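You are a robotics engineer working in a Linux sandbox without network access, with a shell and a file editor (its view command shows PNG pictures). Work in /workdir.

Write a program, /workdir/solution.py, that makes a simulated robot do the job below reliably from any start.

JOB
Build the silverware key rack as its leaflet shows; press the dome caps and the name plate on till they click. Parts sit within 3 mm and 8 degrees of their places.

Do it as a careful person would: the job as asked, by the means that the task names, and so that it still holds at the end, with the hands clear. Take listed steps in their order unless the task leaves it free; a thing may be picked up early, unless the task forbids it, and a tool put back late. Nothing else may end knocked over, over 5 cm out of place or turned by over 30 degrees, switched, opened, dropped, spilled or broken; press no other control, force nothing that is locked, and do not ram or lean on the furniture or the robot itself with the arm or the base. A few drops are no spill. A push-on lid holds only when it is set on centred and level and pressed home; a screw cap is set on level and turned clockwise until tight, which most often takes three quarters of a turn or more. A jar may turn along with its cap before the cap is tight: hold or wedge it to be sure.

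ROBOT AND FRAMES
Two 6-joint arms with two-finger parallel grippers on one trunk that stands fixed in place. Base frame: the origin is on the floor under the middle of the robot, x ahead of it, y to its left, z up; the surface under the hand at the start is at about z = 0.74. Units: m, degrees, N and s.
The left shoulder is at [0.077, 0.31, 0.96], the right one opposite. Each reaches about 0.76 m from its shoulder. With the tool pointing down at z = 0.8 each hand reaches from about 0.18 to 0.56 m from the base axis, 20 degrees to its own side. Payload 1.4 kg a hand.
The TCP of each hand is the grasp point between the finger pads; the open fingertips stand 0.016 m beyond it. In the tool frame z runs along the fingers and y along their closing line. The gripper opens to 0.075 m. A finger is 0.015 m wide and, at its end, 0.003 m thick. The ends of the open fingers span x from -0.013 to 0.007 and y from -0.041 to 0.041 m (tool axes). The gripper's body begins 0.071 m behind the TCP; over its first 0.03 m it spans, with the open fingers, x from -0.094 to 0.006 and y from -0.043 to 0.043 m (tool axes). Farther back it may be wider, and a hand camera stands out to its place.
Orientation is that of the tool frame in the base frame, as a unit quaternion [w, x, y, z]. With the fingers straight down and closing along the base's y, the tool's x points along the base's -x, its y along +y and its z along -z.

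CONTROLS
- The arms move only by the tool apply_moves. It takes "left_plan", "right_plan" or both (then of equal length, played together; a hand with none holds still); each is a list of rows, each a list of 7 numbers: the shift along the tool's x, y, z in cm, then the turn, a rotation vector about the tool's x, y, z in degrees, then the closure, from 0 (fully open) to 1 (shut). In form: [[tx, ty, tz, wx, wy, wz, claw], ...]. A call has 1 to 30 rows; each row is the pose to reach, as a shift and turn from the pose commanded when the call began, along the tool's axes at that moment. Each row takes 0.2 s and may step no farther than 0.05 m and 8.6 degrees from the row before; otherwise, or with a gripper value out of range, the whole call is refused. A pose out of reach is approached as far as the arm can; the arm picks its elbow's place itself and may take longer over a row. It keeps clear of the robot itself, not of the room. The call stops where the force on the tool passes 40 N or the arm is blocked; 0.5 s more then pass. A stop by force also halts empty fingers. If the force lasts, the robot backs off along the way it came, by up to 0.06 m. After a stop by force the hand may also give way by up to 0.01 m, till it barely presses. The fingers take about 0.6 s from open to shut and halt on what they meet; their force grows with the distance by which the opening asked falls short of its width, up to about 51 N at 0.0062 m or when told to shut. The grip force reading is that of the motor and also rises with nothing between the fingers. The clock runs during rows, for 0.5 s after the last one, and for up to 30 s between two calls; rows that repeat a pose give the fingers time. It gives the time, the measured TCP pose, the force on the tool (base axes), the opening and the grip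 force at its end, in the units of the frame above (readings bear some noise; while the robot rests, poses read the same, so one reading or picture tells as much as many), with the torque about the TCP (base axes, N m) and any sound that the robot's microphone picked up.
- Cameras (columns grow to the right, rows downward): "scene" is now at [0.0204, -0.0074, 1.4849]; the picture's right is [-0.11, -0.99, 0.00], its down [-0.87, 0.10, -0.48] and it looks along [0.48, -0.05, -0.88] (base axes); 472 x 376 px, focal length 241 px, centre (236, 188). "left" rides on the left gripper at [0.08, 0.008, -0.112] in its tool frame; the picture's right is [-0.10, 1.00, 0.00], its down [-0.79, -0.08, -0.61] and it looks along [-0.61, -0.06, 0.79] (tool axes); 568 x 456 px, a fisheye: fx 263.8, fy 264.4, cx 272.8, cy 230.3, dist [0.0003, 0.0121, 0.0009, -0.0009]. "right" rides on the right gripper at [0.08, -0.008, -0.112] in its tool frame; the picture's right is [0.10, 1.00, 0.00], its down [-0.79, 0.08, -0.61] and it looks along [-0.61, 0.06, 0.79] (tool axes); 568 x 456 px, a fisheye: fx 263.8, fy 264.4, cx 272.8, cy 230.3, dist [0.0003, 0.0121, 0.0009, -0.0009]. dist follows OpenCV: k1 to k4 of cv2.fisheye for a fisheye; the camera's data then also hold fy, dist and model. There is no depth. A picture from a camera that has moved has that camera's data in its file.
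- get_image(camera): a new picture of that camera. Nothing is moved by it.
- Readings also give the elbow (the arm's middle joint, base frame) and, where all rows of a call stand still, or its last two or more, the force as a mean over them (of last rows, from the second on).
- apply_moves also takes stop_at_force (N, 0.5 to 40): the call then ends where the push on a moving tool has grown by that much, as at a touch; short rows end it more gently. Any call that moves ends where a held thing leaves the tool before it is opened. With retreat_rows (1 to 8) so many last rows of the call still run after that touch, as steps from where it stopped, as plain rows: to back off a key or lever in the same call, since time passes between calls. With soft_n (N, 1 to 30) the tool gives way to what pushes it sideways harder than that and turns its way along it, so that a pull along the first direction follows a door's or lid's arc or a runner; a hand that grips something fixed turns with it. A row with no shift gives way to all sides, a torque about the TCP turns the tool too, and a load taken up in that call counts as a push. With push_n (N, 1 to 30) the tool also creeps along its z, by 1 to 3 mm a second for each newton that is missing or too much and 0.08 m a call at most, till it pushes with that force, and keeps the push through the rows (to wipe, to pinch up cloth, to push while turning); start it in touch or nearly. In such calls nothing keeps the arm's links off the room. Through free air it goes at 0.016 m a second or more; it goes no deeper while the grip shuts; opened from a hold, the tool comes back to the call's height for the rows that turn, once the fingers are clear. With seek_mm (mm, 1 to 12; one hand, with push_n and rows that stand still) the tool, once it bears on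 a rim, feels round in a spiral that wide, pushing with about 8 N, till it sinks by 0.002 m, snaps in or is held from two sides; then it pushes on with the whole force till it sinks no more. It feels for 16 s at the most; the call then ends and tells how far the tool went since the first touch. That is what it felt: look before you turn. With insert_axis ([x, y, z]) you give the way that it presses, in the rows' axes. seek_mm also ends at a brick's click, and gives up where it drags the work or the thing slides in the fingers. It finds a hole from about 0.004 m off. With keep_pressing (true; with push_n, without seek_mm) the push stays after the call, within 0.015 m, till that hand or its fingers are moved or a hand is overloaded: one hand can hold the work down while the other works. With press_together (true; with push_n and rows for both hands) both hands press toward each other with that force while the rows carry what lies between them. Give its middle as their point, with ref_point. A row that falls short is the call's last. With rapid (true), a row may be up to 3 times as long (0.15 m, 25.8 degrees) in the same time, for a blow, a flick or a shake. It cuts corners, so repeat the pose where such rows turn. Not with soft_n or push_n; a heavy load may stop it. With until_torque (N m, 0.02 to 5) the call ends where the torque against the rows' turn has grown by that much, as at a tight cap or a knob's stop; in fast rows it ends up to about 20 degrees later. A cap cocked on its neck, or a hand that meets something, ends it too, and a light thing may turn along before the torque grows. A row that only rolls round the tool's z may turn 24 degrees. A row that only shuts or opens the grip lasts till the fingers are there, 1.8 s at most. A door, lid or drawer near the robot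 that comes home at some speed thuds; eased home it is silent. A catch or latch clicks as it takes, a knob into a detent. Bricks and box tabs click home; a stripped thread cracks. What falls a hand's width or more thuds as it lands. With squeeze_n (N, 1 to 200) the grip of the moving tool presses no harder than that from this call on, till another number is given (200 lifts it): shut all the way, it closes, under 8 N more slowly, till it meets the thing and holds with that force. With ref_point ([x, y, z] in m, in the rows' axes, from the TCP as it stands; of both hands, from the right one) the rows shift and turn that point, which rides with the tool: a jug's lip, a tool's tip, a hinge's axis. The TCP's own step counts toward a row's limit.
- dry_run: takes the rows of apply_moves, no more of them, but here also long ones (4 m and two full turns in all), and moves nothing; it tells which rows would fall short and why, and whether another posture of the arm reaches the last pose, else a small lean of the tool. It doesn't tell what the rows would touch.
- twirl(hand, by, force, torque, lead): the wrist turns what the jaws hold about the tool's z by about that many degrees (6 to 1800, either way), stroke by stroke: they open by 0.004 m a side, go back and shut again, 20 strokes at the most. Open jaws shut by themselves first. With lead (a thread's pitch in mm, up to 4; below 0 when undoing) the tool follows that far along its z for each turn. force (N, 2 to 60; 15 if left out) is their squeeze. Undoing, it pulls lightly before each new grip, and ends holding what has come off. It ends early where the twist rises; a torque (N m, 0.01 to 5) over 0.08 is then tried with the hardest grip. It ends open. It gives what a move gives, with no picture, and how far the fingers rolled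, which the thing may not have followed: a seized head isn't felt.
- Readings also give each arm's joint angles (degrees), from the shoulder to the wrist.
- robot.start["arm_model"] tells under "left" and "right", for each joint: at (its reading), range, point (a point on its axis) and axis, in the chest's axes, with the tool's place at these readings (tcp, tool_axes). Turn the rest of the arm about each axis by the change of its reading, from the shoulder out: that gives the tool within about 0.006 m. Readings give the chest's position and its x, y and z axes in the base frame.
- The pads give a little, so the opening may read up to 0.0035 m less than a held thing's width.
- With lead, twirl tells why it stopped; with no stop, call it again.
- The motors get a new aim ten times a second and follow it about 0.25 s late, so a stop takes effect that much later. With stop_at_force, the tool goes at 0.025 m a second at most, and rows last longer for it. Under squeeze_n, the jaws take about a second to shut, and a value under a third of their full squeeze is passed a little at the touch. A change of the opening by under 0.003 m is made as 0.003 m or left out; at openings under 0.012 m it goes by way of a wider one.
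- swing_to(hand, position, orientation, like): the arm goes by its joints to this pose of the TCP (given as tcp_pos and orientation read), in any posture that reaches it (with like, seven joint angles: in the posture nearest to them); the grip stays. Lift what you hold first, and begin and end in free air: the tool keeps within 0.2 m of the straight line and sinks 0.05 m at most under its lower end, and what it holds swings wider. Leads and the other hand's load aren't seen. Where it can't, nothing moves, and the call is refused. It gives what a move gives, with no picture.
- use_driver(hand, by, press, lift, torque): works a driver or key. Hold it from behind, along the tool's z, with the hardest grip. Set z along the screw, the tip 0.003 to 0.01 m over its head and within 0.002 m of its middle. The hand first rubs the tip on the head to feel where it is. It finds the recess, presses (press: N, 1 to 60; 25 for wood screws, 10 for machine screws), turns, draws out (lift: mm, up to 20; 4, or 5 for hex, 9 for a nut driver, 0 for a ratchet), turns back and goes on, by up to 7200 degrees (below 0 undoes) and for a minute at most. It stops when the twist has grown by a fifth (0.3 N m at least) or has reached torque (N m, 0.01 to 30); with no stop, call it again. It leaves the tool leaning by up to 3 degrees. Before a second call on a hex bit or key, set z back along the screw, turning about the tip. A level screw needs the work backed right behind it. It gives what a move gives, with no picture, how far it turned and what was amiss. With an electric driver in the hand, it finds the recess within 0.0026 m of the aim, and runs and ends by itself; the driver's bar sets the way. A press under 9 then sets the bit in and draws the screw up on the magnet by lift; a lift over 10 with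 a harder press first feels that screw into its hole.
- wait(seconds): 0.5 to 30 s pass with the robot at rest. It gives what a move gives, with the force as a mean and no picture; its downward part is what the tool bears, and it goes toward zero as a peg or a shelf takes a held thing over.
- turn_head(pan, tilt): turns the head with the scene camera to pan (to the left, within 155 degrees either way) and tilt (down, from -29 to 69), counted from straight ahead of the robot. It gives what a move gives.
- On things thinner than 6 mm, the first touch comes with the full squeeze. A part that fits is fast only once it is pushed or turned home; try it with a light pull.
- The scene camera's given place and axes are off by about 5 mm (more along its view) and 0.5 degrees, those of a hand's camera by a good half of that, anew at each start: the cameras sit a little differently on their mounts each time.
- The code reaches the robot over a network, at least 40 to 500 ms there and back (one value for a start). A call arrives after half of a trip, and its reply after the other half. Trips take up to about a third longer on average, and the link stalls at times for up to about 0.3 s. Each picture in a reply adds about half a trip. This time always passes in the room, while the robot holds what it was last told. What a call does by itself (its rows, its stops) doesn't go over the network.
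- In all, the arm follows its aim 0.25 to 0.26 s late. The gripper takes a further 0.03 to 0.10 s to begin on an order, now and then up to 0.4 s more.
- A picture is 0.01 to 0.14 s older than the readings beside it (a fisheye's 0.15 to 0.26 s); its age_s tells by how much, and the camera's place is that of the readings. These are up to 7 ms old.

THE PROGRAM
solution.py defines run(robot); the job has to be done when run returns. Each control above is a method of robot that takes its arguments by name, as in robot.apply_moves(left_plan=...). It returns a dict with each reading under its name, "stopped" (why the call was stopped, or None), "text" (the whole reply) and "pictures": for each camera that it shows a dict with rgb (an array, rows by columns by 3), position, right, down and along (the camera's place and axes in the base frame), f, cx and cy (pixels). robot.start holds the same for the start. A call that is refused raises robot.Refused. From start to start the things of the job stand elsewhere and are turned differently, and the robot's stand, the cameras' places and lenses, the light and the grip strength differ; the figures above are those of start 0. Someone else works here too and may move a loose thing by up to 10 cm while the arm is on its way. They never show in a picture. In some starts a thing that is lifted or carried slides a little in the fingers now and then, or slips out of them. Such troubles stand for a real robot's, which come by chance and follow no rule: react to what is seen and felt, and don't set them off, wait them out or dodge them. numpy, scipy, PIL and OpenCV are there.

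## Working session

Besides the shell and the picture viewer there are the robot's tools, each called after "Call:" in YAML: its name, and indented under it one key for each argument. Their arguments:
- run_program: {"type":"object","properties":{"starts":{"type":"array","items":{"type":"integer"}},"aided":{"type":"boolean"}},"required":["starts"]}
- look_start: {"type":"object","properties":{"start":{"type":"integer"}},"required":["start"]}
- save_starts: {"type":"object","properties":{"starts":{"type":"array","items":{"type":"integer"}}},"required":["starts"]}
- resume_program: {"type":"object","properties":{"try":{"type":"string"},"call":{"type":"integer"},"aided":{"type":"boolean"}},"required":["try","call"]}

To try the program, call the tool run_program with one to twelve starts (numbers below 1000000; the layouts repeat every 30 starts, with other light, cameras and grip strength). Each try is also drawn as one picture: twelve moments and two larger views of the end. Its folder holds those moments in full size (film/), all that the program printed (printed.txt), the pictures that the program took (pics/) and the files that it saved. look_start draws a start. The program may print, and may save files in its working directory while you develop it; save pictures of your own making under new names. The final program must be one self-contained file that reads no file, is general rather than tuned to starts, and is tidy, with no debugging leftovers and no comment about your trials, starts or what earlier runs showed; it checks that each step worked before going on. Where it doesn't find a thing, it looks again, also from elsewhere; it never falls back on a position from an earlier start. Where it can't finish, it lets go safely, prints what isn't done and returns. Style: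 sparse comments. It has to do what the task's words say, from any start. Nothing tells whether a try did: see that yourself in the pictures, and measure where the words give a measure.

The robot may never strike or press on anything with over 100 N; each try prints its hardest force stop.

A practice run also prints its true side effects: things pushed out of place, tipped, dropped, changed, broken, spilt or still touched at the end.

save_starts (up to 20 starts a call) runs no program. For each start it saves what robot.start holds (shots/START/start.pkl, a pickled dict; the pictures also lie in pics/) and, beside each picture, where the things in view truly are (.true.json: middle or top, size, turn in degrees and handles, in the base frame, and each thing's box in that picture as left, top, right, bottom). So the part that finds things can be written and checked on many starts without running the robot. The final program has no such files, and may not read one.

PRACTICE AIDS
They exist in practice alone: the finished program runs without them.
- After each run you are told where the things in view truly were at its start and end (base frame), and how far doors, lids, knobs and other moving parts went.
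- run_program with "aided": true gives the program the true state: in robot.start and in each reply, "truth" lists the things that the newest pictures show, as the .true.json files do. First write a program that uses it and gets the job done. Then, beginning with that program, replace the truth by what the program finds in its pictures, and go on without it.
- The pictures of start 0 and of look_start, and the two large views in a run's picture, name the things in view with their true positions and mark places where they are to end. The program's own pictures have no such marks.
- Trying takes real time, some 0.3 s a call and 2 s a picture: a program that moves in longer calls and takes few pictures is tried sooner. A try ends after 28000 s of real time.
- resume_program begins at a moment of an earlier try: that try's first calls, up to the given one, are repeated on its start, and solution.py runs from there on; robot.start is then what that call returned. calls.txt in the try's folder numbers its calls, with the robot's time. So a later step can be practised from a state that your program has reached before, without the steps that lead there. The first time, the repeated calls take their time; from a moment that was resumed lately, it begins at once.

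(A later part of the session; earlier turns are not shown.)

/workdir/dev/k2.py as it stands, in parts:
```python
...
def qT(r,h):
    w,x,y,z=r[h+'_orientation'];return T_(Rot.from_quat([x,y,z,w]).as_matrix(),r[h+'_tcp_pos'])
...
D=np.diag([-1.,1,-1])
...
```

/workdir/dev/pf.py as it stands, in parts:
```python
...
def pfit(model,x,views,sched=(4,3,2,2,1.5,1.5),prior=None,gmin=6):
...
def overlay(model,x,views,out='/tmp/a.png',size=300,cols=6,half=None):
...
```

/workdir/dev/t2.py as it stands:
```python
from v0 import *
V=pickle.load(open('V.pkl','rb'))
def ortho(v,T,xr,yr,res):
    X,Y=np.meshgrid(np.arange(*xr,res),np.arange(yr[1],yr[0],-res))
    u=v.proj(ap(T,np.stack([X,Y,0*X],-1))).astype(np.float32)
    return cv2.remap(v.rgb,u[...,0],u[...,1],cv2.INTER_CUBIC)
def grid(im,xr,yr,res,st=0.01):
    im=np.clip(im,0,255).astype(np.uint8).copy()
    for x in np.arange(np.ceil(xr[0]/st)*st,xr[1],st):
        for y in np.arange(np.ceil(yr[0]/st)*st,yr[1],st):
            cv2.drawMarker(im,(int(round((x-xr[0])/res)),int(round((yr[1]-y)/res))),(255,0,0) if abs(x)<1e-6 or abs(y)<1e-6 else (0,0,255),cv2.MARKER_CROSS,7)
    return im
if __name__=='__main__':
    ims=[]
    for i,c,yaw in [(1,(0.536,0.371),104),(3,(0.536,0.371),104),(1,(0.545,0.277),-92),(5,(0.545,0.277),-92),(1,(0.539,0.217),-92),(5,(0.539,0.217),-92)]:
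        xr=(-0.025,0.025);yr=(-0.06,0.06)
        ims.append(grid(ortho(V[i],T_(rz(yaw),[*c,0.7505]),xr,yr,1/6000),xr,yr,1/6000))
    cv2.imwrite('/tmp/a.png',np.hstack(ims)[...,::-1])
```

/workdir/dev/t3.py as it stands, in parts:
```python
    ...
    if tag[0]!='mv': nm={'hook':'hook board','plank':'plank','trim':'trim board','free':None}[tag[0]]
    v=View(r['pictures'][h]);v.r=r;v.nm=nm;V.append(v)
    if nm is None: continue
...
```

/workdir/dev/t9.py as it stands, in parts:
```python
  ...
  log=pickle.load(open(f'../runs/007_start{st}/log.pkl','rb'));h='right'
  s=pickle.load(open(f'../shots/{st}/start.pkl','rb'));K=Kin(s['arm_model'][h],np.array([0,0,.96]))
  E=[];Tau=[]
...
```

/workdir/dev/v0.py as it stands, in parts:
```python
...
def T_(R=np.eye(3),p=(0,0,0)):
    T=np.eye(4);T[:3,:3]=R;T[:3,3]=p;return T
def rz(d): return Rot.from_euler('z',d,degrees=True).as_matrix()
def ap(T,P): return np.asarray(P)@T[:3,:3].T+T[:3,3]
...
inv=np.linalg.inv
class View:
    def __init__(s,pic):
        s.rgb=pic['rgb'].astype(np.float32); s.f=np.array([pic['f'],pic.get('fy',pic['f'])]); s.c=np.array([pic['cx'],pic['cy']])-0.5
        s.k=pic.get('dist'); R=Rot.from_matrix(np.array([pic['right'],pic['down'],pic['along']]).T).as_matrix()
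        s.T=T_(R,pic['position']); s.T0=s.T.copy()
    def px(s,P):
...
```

Call:
run_program:
  starts: [1,3]
  aided: true

```text
start 1: the program ran to its end; ended at 1197 s after 294 calls; force stops 0; side effects: none; picture: runs/008_start1/film.png
truly, at the start (base frame, m): key rack plank middle [0.51, -0.01, 0.749], turned -86.0 degrees; spoon hook middle [0.513, 0.304, 0.769], turned -85.0 degrees; fork hook middle [0.565, 0.412, 0.769], turned -88.0 degrees; fork hook middle [0.511, 0.364, 0.769], turned -85.0 degrees; spoon hook middle [0.518, 0.244, 0.769], turned -85.0 degrees; dome cap middle [0.463, -0.229, 0.755], turned -171.0 degrees; dome cap middle [0.468, -0.354, 0.755], turned -92.0 degrees; dome cap middle [0.519, -0.395, 0.755], turned 132.0 degrees; dome cap middle [0.561, -0.406, 0.755], turned 71.0 degrees; name plate middle [0.536, -0.312, 0.762], turned -84.0 degrees; trim board middle [0.501, -0.315, 0.75], turned -84.0 degrees; hook board middle [0.514, 0.334, 0.744], turned -85.0 degrees
truly, at the end (base frame, m): key rack plank middle [0.51, -0.01, 0.749], turned -86.0 degrees; spoon hook middle [0.513, 0.304, 0.769], turned -85.0 degrees; fork hook middle [0.565, 0.412, 0.769], turned -88.0 degrees; fork hook middle [0.511, 0.364, 0.769], turned -85.0 degrees; spoon hook middle [0.518, 0.244, 0.769], turned -85.0 degrees; dome cap middle [0.463, -0.229, 0.755], turned -171.0 degrees; dome cap middle [0.468, -0.354, 0.755], turned -92.0 degrees; dome cap middle [0.519, -0.395, 0.755], turned 132.0 degrees; dome cap middle [0.561, -0.406, 0.755], turned 71.0 degrees; name plate middle [0.536, -0.312, 0.762], turned -84.0 degrees; trim board middle [0.501, -0.315, 0.75], turned -84.0 degrees; hook board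 middle [0.514, 0.334, 0.744], turned -85.0 degrees
right f2.0-0.9x12 mean [1.85 1.46 4.01] rms [1.93 1.61 4.07] [0.8  1.14 1.64] [0.5  0.66 1.08]
right f1.6-0.9x10 mean [1.66 1.68 4.4 ] rms [1.74 1.76 4.48] [0.76 0.61 1.74] [0.8 0.8 1. ]
right f2.4-0.8x20 mean [1.45 1.13 2.69] rms [1.56 1.34 2.86] [1.07 1.06 1.38] [1.   1.08 1.26]
right s1.4-0.6x6 mean [1.44 1.01 1.95] rms [1.53 1.28 2.33] [0.66 0.52 1.81] [0.6  0.47 0.65]
right s1.2-0.6x10 mean [1.37 1.15 2.53] rms [1.4  1.16 2.66] [0.8  0.72 1.21] [0.56 0.62 1.17]
right f1.3x8 mean [1.22 0.12 2.71] rms [1.46 0.67 2.98] [1.08 1.28 2.35] [0.93 1.15 1.19]
left f2.0-0.9x12 mean [ 1.31 -0.87  2.95] rms [1.49 0.93 3.02] [1.02 0.71 1.51] [0.62 0.27 0.63]
left f1.6-0.9x10 mean [ 1.42 -0.56  4.05] rms [1.59 0.87 4.13] [0.87 0.85 1.37] [0.83 0.65 0.46]
left f2.4-0.8x20 mean [ 0.89 -0.5   2.22] rms [1.08 0.69 2.3 ] [1.16 0.66 1.32] [0.87 0.29 0.49]
left s1.4-0.6x6 mean [ 0.53 -0.69  2.72] rms [0.84 0.84 2.76] [0.57 0.56 1.31] [1.14 0.88 0.93]
left s1.2-0.6x10 mean [ 0.73 -0.26  2.27] rms [0.99 0.62 2.28] [0.62 0.45 1.25] [0.53 0.66 0.81]
left f1.3x8 mean [ 0.34 -0.62  2.75] rms [0.56 0.67 2.8 ] [0.9  0.76 1.89] [0.76 0.73 0.59]

start 3: the program ran to its end; ended at 1136 s after 294 calls; force stops 0; side effects: none; picture: runs/008_start3/film.png
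truly, at the start (base frame, m): key rack plank middle [0.462, 0.039, 0.749], turned -25.0 degrees; spoon hook middle [0.516, 0.309, 0.769], turned -94.0 degrees; fork hook middle [0.527, 0.428, 0.769], turned -94.0 degrees; fork hook middle [0.523, 0.368, 0.769], turned -94.0 degrees; spoon hook middle [0.513, 0.249, 0.769], turned -94.0 degrees; dome cap middle [0.5, -0.14, 0.751], turned 31.0 degrees; dome cap middle [0.573, -0.154, 0.755], turned 54.0 degrees; dome cap middle [0.435, -0.327, 0.751], turned 1.0 degrees; dome cap middle [0.587, -0.204, 0.747], turned 73.0 degrees; name plate middle [0.545, -0.25, 0.762], turned -90.0 degrees; trim board middle [0.51, -0.25, 0.75], turned -90.0 degrees; hook board middle [0.522, 0.338, 0.744], turned -94.0 degrees
truly, at the end (base frame, m): key rack plank middle [0.391, 0.108, 0.749], turned -25.0 degrees; spoon hook middle [0.516, 0.309, 0.769], turned -94.0 degrees; fork hook middle [0.527, 0.428, 0.769], turned -94.0 degrees; fork hook middle [0.523, 0.368, 0.769], turned -94.0 degrees; spoon hook middle [0.513, 0.249, 0.769], turned -94.0 degrees; dome cap middle [0.5, -0.14, 0.751], turned 31.0 degrees; dome cap middle [0.573, -0.154, 0.755], turned 54.0 degrees; dome cap middle [0.435, -0.327, 0.751], turned 1.0 degrees; dome cap middle [0.587, -0.204, 0.747], turned 73.0 degrees; name plate middle [0.545, -0.25, 0.762], turned -90.0 degrees; hook board middle [0.522, 0.338, 0.744], turned -94.0 degrees; trim board middle [0.51, -0.25, 0.75], turned -90.0 degrees
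right f2.0-0.9x12 mean [1.91 1.59 3.81] rms [2.02 1.61 3.82] [0.42 0.46 1.52] [0.37 0.58 0.53]
right f1.6-0.9x10 mean [2.01 1.56 4.03] rms [2.13 1.67 4.1 ] [0.69 0.75 1.55] [0.4  0.28 0.57]
right f2.4-0.8x20 mean [2.   1.67 2.95] rms [2.04 1.71 2.96] [0.62 0.5  0.75] [0.44 0.74 0.58]
right s1.4-0.6x6 mean [1.12 1.18 1.99] rms [1.2  1.3  2.04] [0.86 0.85 1.1 ] [0.67 0.56 0.53]
right s1.2-0.6x10 mean [1.15 1.52 1.67] rms [1.2  1.54 1.74] [0.5  0.68 1.07] [0.4  0.74 0.61]
right f1.3x8 mean [1.57 1.1  2.29] rms [1.78 1.37 2.76] [0.8  1.03 1.43] [0.41 0.42 0.91]
left f2.0-0.9x12 mean [ 1.72 -1.01  3.43] rms [1.78 1.11 3.46] [0.7  0.75 1.28] [0.75 0.66 0.71]
left f1.6-0.9x10 mean [ 1.19 -1.01  3.66] rms [1.33 1.13 3.7 ] [0.71 0.55 1.56] [0.51 0.53 0.77]
left f2.4-0.8x20 mean [ 0.99 -0.69  1.87] rms [1.05 0.77 1.93] [0.69 0.7  1.03] [0.61 0.34 0.53]
left s1.4-0.6x6 mean [ 0.91 -0.98  1.73] rms [1.02 1.05 1.8 ] [0.65 0.67 0.79] [0.59 0.54 0.45]
left s1.2-0.6x10 mean [ 0.76 -0.71  1.14] rms [0.86 0.82 1.27] [0.62 0.54 0.83] [0.45 0.43 0.56]
left f1.3x8 mean [ 0.61 -0.62  2.1 ] rms [1.03 0.79 2.26] [0.86 0.6  1.52] [0.59 0.58 0.82]
```

```bash
cd /workdir; cat runs/008_start*/printed.txt
```

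```text
right f2.0-0.9x12 mean [1.85 1.46 4.01] rms [1.93 1.61 4.07] [0.8  1.14 1.64] [0.5  0.66 1.08]
right f1.6-0.9x10 mean [1.66 1.68 4.4 ] rms [1.74 1.76 4.48] [0.76 0.61 1.74] [0.8 0.8 1. ]
right f2.4-0.8x20 mean [1.45 1.13 2.69] rms [1.56 1.34 2.86] [1.07 1.06 1.38] [1.   1.08 1.26]
right s1.4-0.6x6 mean [1.44 1.01 1.95] rms [1.53 1.28 2.33] [0.66 0.52 1.81] [0.6  0.47 0.65]
right s1.2-0.6x10 mean [1.37 1.15 2.53] rms [1.4  1.16 2.66] [0.8  0.72 1.21] [0.56 0.62 1.17]
right f1.3x8 mean [1.22 0.12 2.71] rms [1.46 0.67 2.98] [1.08 1.28 2.35] [0.93 1.15 1.19]
left f2.0-0.9x12 mean [ 1.31 -0.87  2.95] rms [1.49 0.93 3.02] [1.02 0.71 1.51] [0.62 0.27 0.63]
left f1.6-0.9x10 mean [ 1.42 -0.56  4.05] rms [1.59 0.87 4.13] [0.87 0.85 1.37] [0.83 0.65 0.46]
left f2.4-0.8x20 mean [ 0.89 -0.5   2.22] rms [1.08 0.69 2.3 ] [1.16 0.66 1.32] [0.87 0.29 0.49]
left s1.4-0.6x6 mean [ 0.53 -0.69  2.72] rms [0.84 0.84 2.76] [0.57 0.56 1.31] [1.14 0.88 0.93]
left s1.2-0.6x10 mean [ 0.73 -0.26  2.27] rms [0.99 0.62 2.28] [0.62 0.45 1.25] [0.53 0.66 0.81]
left f1.3x8 mean [ 0.34 -0.62  2.75] rms [0.56 0.67 2.8 ] [0.9  0.76 1.89] [0.76 0.73 0.59]
right f2.0-0.9x12 mean [1.91 1.59 3.81] rms [2.02 1.61 3.82] [0.42 0.46 1.52] [0.37 0.58 0.53]
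right f1.6-0.9x10 mean [2.01 1.56 4.03] rms [2.13 1.67 4.1 ] [0.69 0.75 1.55] [0.4  0.28 0.57]
right f2.4-0.8x20 mean [2.   1.67 2.95] rms [2.04 1.71 2.96] [0.62 0.5  0.75] [0.44 0.74 0.58]
right s1.4-0.6x6 mean [1.12 1.18 1.99] rms [1.2  1.3  2.04] [0.86 0.85 1.1 ] [0.67 0.56 0.53]
right s1.2-0.6x10 mean [1.15 1.52 1.67] rms [1.2  1.54 1.74] [0.5  0.68 1.07] [0.4  0.74 0.61]
right f1.3x8 mean [1.57 1.1  2.29] rms [1.78 1.37 2.76] [0.8  1.03 1.43] [0.41 0.42 0.91]
left f2.0-0.9x12 mean [ 1.72 -1.01  3.43] rms [1.78 1.11 3.46] [0.7  0.75 1.28] [0.75 0.66 0.71]
left f1.6-0.9x10 mean [ 1.19 -1.01  3.66] rms [1.33 1.13 3.7 ] [0.71 0.55 1.56] [0.51 0.53 0.77]
left f2.4-0.8x20 mean [ 0.99 -0.69  1.87] rms [1.05 0.77 1.93] [0.69 0.7  1.03] [0.61 0.34 0.53]
left s1.4-0.6x6 mean [ 0.91 -0.98  1.73] rms [1.02 1.05 1.8 ] [0.65 0.67 0.79] [0.59 0.54 0.45]
left s1.2-0.6x10 mean [ 0.76 -0.71  1.14] rms [0.86 0.82 1.27] [0.62 0.54 0.83] [0.45 0.43 0.56]
left f1.3x8 mean [ 0.61 -0.62  2.1 ] rms [1.03 0.79 2.26] [0.86 0.6  1.52] [0.59 0.58 0.82]
```

```bash
cd /workdir/dev
cat > t10.py <<'EOF'
from v0 import *
from t2 import ortho,grid
ims=[]
for st in (0,9,22,11,20,5):
    s=pickle.load(open(f'../shots/{st}/start.pkl','rb'));v=View(s['pictures']['scene'])
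    xr=(-0.85,0.85);yr=(-0.1,1.1)
    im=grid(ortho(v,T_(rz(-90),[0,0,0.74]),xr,yr,1.7/600),xr,yr,1.7/600,0.1)[:420,:600];cv2.putText(im,str(st),(5,20),0,0.7,(255,255,0));ims.append(im)
cv2.imwrite('/tmp/a.png',np.vstack([np.hstack(ims[:3]),np.hstack(ims[3:])])[...,::-1])
for st in range(30):
    s=pickle.load(open(f'../shots/{st}/start.pkl','rb'));print(st,s['left_tcp_pos'],s['right_tcp_pos'],s['pictures']['scene']['position'],s['pictures']['scene']['f'],s['pictures']['left']['f'],s['head pan, tilt'])
EOF
python3 t10.py | awk 'NR%2==1'
```

```text
0 [0.2727, 0.4502, 1.0152] [0.2523, -0.4786, 0.9726] [ 0.0204 -0.0074  1.4849] 240.8 263.8 [-6.4, 61.3]
2 [0.3217, 0.0777, 0.9559] [0.3094, -0.5428, 0.9573] [ 0.0347 -0.0123  1.5029] 244.5 263.8 [-8.7, 47.5]
4 [0.2783, 0.4453, 0.955] [0.3041, -0.5505, 0.9568] [ 0.0334 -0.0025  1.4996] 194.5 263.8 [-1.8, 49.9]
6 [0.3173, 0.5303, 0.9562] [0.2691, -0.4563, 0.9546] [0.0296 0.0079 1.4951] 222.5 263.8 [5.9, 53.2]
8 [0.2741, 0.5723, 0.9567] [0.29, -0.418, 0.9848] [0.022  0.0056 1.4863] 177.0 263.8 [4.7, 60.1]
10 [0.2737, 0.449, 1.0083] [0.2519, -0.4788, 0.9529] [0.0166 0.0078 1.4815] 195.3 263.8 [7.1, 64.3]
12 [0.3002, 0.552, 0.9569] [0.2753, -0.4378, 0.9794] [0.026  0.0173 1.4926] 224.0 263.8 [13.5, 55.1]
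14 [0.2795, 0.4347, 0.9877] [0.2959, -0.5516, 0.9587] [ 0.0198 -0.0034  1.4841] 217.5 263.8 [-3.0, 62.0]
16 [0.2773, 0.4401, 0.9521] [0.2406, -0.4804, 1.0186] [ 0.0279 -0.0067  1.4928] 211.2 263.8 [-5.2, 54.9]
18 [0.2501, 0.4738, 0.9885] [0.2726, -0.4501, 0.9522] [0.0299 0.0084 1.4955] 232.2 263.8 [6.3, 52.9]
20 [0.221, 0.5073, 1.0077] [0.2917, -0.411, 0.9522] [0.0311 0.0201 1.4999] 220.5 263.8 [14.6, 49.7]
22 [0.2416, 0.5974, 0.9563] [0.2698, -0.0073, 0.9807] [0.0263 0.0291 1.4976] 190.7 263.8 [21.9, 51.3]
24 [0.2871, 0.5643, 0.9575] [0.3177, -0.0986, 0.9564] [3.4400e-02 1.0000e-03 1.5012e+00] 220.6 263.8 [0.7, 48.7]
26 [0.2412, 0.4819, 1.0125] [0.2793, -0.4418, 0.9541] [0.0233 0.0024 1.4873] 212.5 263.8 [2.0, 59.3]
28 [0.2743, 0.4468, 0.9748] [0.2511, -0.4818, 0.9861] [0.0282 0.0064 1.493 ] 225.2 263.8 [4.9, 54.7]
```

View /tmp/a.png

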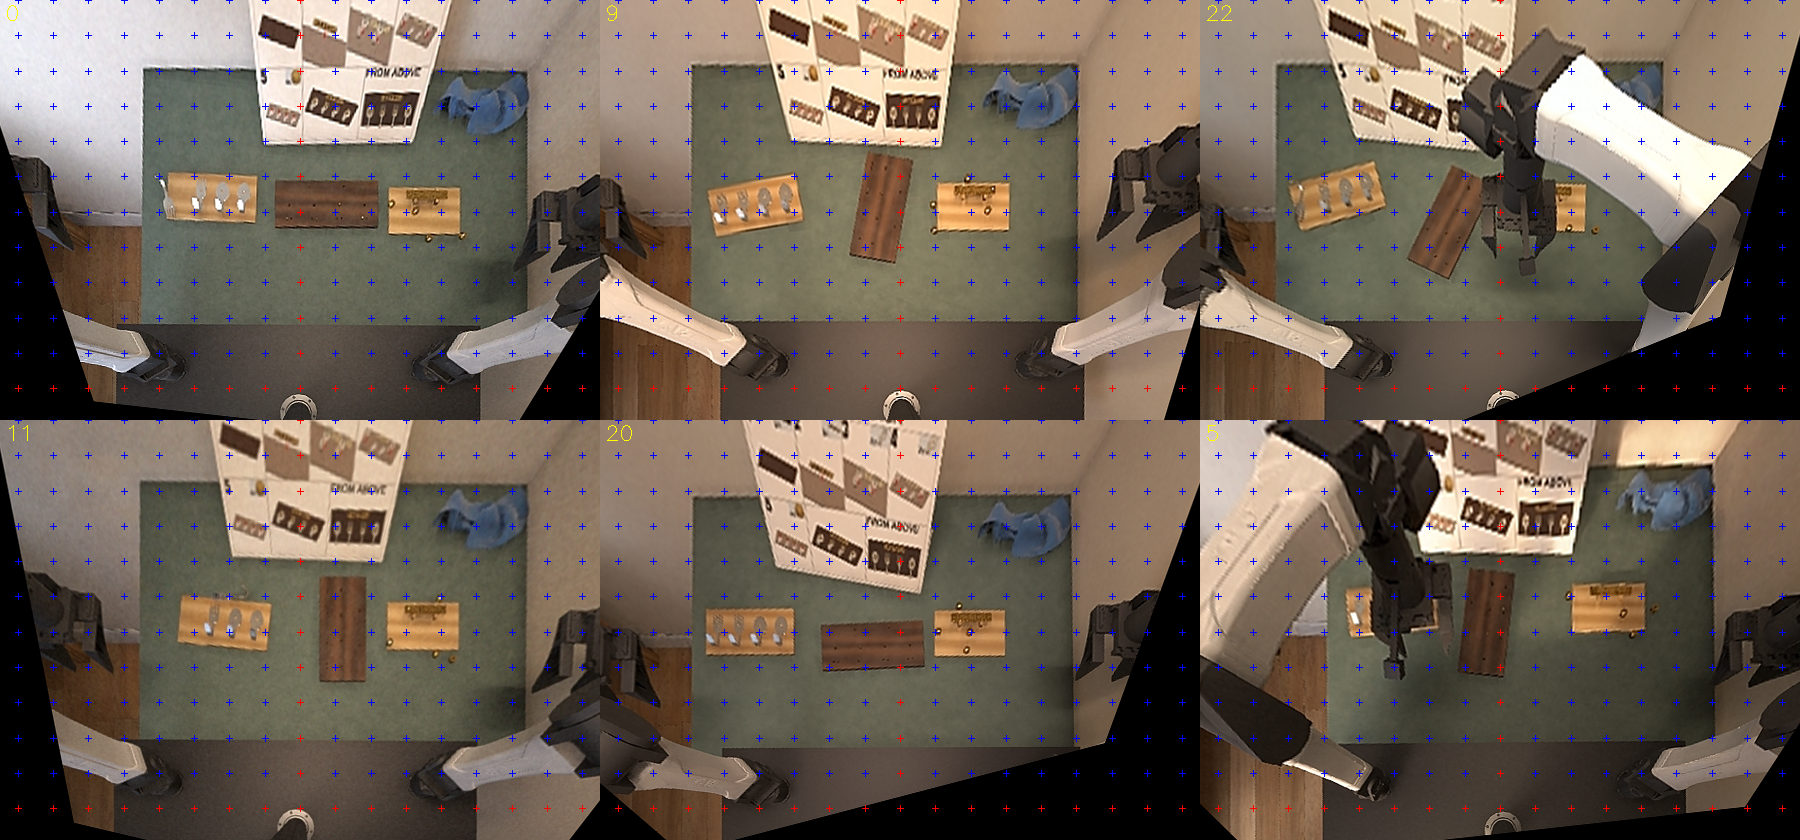

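```bash
cd /workdir/dev
cat > t11.py <<'EOF'
from pf import *
from k2 import qT
import pf
pf.hand_mask=lambda v,h:np.ones(v.rgb.shape[:2],np.float32)
views=[];own=[];Ws=[]
def nominal(h):
    s=1 if h=='left' else -1
    return T_(Rot.from_matrix(np.array([[-.098*s,.995,0],[-.787,-.077*s,-.6122],[-.6094,-.060*s,.7907]]).T).as_matrix(),[0.0797,0.008*s,-0.111])
Ms={'left':[],'right':[]}
cam=0
for st in (4,10):
    V=pickle.load(open(f'V{st}.pkl','rb'))
    for ids in ((10,11,12,13,14,15,0,3,7),(83,84,85,86,87,88,17,78,81)):
        for i in ids:
            v=V[i];h=v.r['hand'];Ms[h].append(inv(qT(v.r,h))@v.T0);v.T=np.eye(4);v.h=h;v.w=v.r[h+'_grip_width']*1e3;views.append(v);own.append(cam)
        cam+=1
for st in range(11,30):
    s=pickle.load(open(f'../shots/{st}/start.pkl','rb'))
    for h in('left','right'):
        v=View(s['pictures'][h]);Ms[h].append(inv(qT(s,h))@v.T0);v.T=np.eye(4);v.h=h;v.w=75;v.r={'hand':h};views.append(v);own.append(cam);cam+=1
for h in Ms: print(np.mean(Ms[h],0).round(5)*100,np.std(Ms[h],0).max())
NP=20
def model(x,k,v):
    A=np.array([[x[0],x[1],11],[x[2],x[3],-10],[x[4],x[5],-38]])
    B=np.array([[x[6],x[7],14],[x[8],x[9],0],[x[10],x[11],-12],[x[12],x[13],-30],[x[14],x[15],-48]])
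    tip=np.array([[x[16],x[17],16]])
    P=[];D=[];W=[]
    for s in(-1,1):
        f=lambda Q:(Q+[0,v.w/2,0])*[1,s,1]
        for L,w in((A,float(v.w>15)),(B,1)):
            for a,b in zip(f(L),f(L)[1:]):
                t=np.array([.125,.375,.625,.875]);P.append(a+t[:,None]*(b-a));D.append(np.tile((b-a)/np.linalg.norm(b-a),(4,1)));W+=[w]*4
        P.append(f(tip));D.append([[0,1,0]]);W.append(3)
    P=np.vstack(P)/1e3-x[NP+3*own[k]:NP+3*own[k]+3]/1e3;M=inv(nominal(v.h))
    return ap(M,P),np.vstack(D)@M[:3,:3].T,np.array(W)
x=np.r_[-12,0,-26,0,-44,0,4,3,5,6.5,6,11,6,21,6,30,2,1.5,0,0,np.zeros(3*cam)]
pr=np.r_[np.full(NP,0.02),np.full(3*cam,0.08)]
import scipy.optimize as so
def ls(f,x,**k):
    from scipy.sparse import lil_matrix
    n=[len(model(x,i,v)[0]) for i,v in enumerate(views)];S=lil_matrix((sum(n)+len(x),len(x)),dtype=int);o=0
    for i,m in enumerate(n): S[o:o+m,:NP]=1;S[o:o+m,NP+3*own[i]:NP+3*own[i]+3]=1;o+=m
    for i in range(len(x)):S[o+i,i]=1
    return so.least_squares(f,x,jac_sparsity=S,**k)
pf.least_squares=ls
x=pfit(model,x,views,(14,12,8,6,4,3,2,2),prior=pr,gmin=3)
d=x[NP:].reshape(-1,3);print(x[:NP],'\n',d[:4],'\n',d.mean(0),d.std(0))
overlay(model,x,views[:60:5],size=450,cols=4)
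EOF
time python3 t11.py
```

```text
[[ -9.76 -78.69 -60.93   8.  ]
 [ 99.52  -7.73  -5.97   0.77]
 [ -0.01 -61.23  79.06 -11.08]
 [  0.     0.     0.   100.  ]] 0.0010528470941917867
[[  9.68 -78.7  -60.93   8.  ]
 [ 99.53   7.65   5.94  -0.78]
 [ -0.02 -61.22  79.07 -11.1 ]
 [  0.     0.     0.   100.  ]] 0.0012472041388005392
med 0.24079515371971638
[-11.45   0.01 -27.43   0.45 -45.29   0.46   5.42   3.17   5.63   5.39   5.58   7.77   5.68  15.29   3.46  25.13   5.63   1.49   0.     0.  ] 
 [[ 2.95  0.22  1.17]
 [-0.09  0.42 -0.43]
 [ 1.03  0.84 -2.62]
 [-4.21 -1.61  4.8 ]] 
 [-0.03  0.23  0.06] [2.21 1.41 1.05]
real	0m57.062s
user	0m56.226s
sys	0m0.996s
```

View /tmp/a.png

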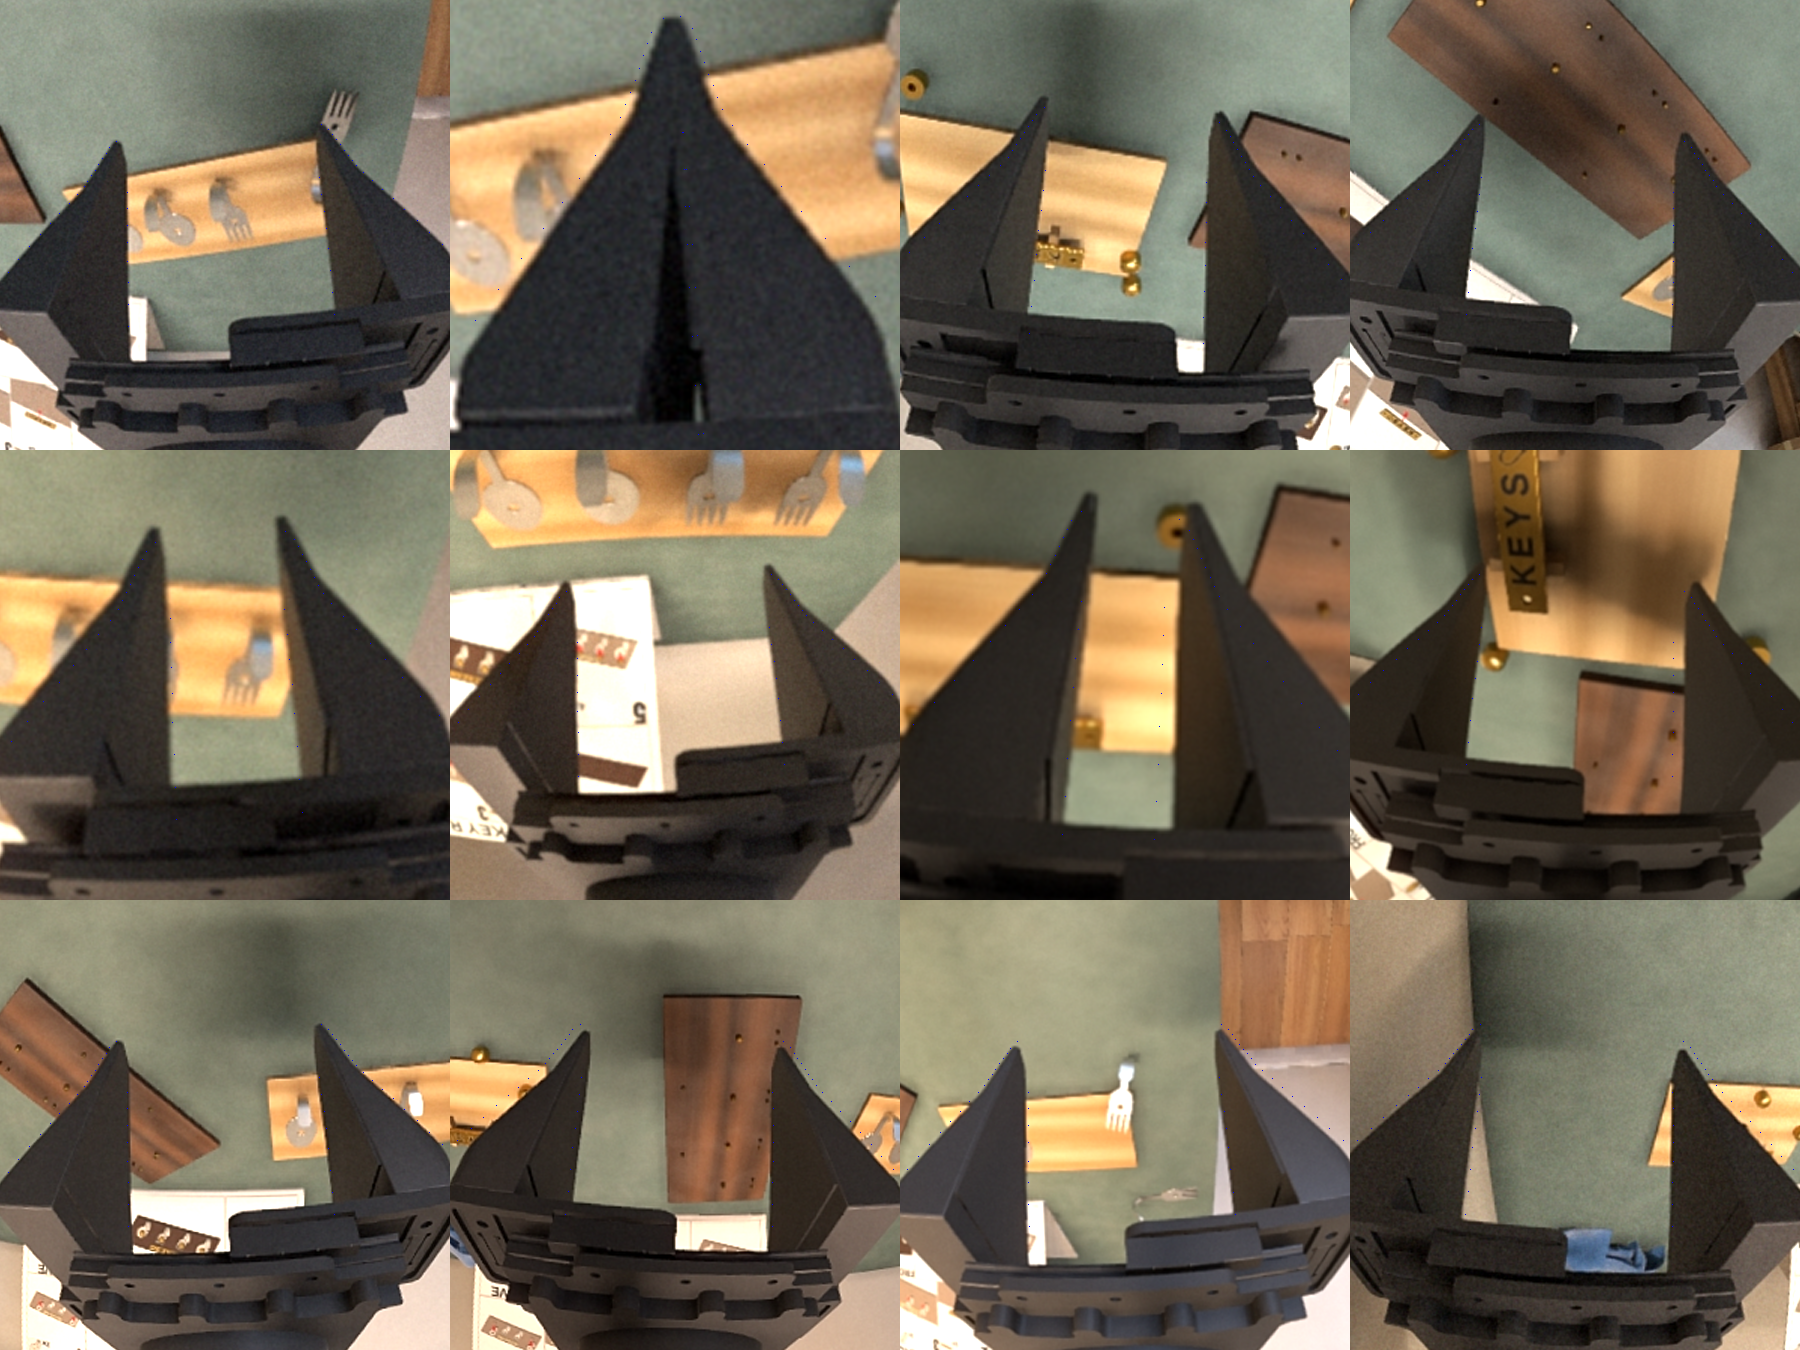

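```bash
cd /workdir; ls -la . dev runs; cat solution.py
```

```text
.:
total 36
drwxr-xr-x  7 agent agent 4096 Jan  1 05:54 .
drwxr-xr-x 22 root  root  4096 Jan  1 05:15 ..
drwxr-xr-x  3 agent agent 4096 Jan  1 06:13 dev
drwxr-xr-x  2 agent agent 4096 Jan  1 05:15 pics
drwxr-xr-x 12 agent agent 4096 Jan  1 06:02 runs
drwxr-xr-x 32 agent agent 4096 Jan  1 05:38 shots
-rw-r--r--  1 agent agent 1809 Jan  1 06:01 solution.py
drwxr-xr-x  3 agent agent 4096 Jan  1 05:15 start0

dev:
total 735488
drwxr-xr-x 3 agent agent      4096 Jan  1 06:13 .
drwxr-xr-x 7 agent agent      4096 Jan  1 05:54 ..
-rw-r--r-- 1 agent agent  52847097 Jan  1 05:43 V.pkl
-rw-r--r-- 1 agent agent 350095922 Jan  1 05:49 V10.pkl
-rw-r--r-- 1 agent agent 350095970 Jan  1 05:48 V4.pkl
drwxr-xr-x 2 agent agent      4096 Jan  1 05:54 __pycache__
-rw-r--r-- 1 agent agent      1848 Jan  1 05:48 k2.py
-rw-r--r-- 1 agent agent      2088 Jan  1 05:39 kin.py
-rw-r--r-- 1 agent agent      1140 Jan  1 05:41 mont.py
-rw-r--r-- 1 agent agent      2088 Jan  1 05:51 pf.py
-rw-r--r-- 1 agent agent       873 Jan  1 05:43 t1.py
-rw-r--r-- 1 agent agent       674 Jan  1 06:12 t10.py
-rw-r--r-- 1 agent agent      2410 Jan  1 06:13 t11.py
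-rw-r--r-- 1 agent agent      1012 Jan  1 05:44 t2.py
-rw-r--r-- 1 agent agent      1087 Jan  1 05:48 t3.py
-rw-r--r-- 1 agent agent       745 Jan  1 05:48 t4.py
-rw-r--r-- 1 agent agent      1795 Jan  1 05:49 t5.py
-rw-r--r-- 1 agent agent       755 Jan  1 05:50 t6.py
-rw-r--r-- 1 agent agent      1827 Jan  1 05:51 t7.py
-rw-r--r-- 1 agent agent      4345 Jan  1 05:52 t8.py
-rw-r--r-- 1 agent agent      1902 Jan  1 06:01 t9.py
-rw-r--r-- 1 agent agent      4365 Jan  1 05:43 v0.py

runs:
total 48
drwxr-xr-x 12 agent agent 4096 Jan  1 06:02 .
drwxr-xr-x  7 agent agent 4096 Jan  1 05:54 ..
drwxr-xr-x  3 agent agent 4096 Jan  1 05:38 003_start4
drwxr-xr-x  4 agent agent 4096 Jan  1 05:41 004_start0
drwxr-xr-x  4 agent agent 4096 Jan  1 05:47 005_start10
drwxr-xr-x  4 agent agent 4096 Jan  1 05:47 005_start4
drwxr-xr-x  4 agent agent 4096 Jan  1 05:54 006_start1
drwxr-xr-x  4 agent agent 4096 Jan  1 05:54 006_start3
drwxr-xr-x  4 agent agent 4096 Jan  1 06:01 007_start1
drwxr-xr-x  4 agent agent 4096 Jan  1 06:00 007_start3
drwxr-xr-x  4 agent agent 4096 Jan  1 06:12 008_start1
drwxr-xr-x  4 agent agent 4096 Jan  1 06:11 008_start3
import sys; sys.path.insert(0,'/workdir/dev')
from k2 import *
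import pickle
np.set_printoptions(suppress=True,linewidth=220,precision=2)
def quat(R):
    x,y,z,w=Rot.from_matrix(R).as_quat(); return [w,x,y,z]
B=np.radians([0.45,1.6,-0.9,0.8,0.7,0.7])
def run(robot):
    rng=np.random.default_rng(0);res={}
    for h,p in (('right',[0.33,-0.03,0.82]),('left',[0.34,0.08,0.82])):
        K=Kin(robot.start['arm_model'][h],np.array([0,0,.96]))
        C=pose(h,p,0,40)
        r=robot.swing_to(hand=h,position=list(C[:3,3]),orientation=quat(C[:3,:3])); r=robot.wait(seconds=0.6)
        qc=K.ik(C,jq(r,h))[0]
        def go(qs):
            nonlocal qc
            A=inv(K.fk(qc));rows=[]
            for q in qs:
                d=A@K.fk(q);rows.append([*(d[:3,3]*100),*Rot.from_matrix(d[:3,:3]).as_rotvec(degrees=True),0])
            r=robot.apply_moves(**{h+'_plan':rows});qc=qs[-1].copy()
            return r
        alt=lambda a,b,n,rep=1:np.repeat(np.linspace(a,b,n)*(-1.)**np.arange(n),rep)
        S={'f2.0-0.9x12':alt(2.0,0.9,12),'f1.6-0.9x10':alt(1.6,0.9,10),'f2.4-0.8x20':alt(2.4,0.8,20),'s1.4-0.6x6':alt(1.4,0.6,6,2),'s1.2-0.6x10':alt(1.2,0.6,10,2),'f1.3x8':alt(1.3,1.3,8)}
        for name,amp in S.items():
            for t in range(8):
                G=T_(p=rng.uniform(-0.004,0.004,3))@C; off=np.zeros(3);E=[]
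                for it in range(3):
                    q=K.ik(T_(p=off)@G,qc)[0]
                    r=go([q+amp[0]*B/2]+[q+a*B for a in amp]+[q,q])
                    e=G[:3,3]-r[h+'_tcp_pos'];E.append(e*1e3);off+=0.6*e
                res.setdefault((h,name),[]).append(E)
            E=np.array(res[h,name]);print(h,name,'mean',E[:,0].mean(0),'rms',*np.sqrt((E**2).mean(0)))
        robot.swing_to(hand=h,position=[0.3,0.35 if h=='left' else -0.35,0.92],orientation=quat(D))
```

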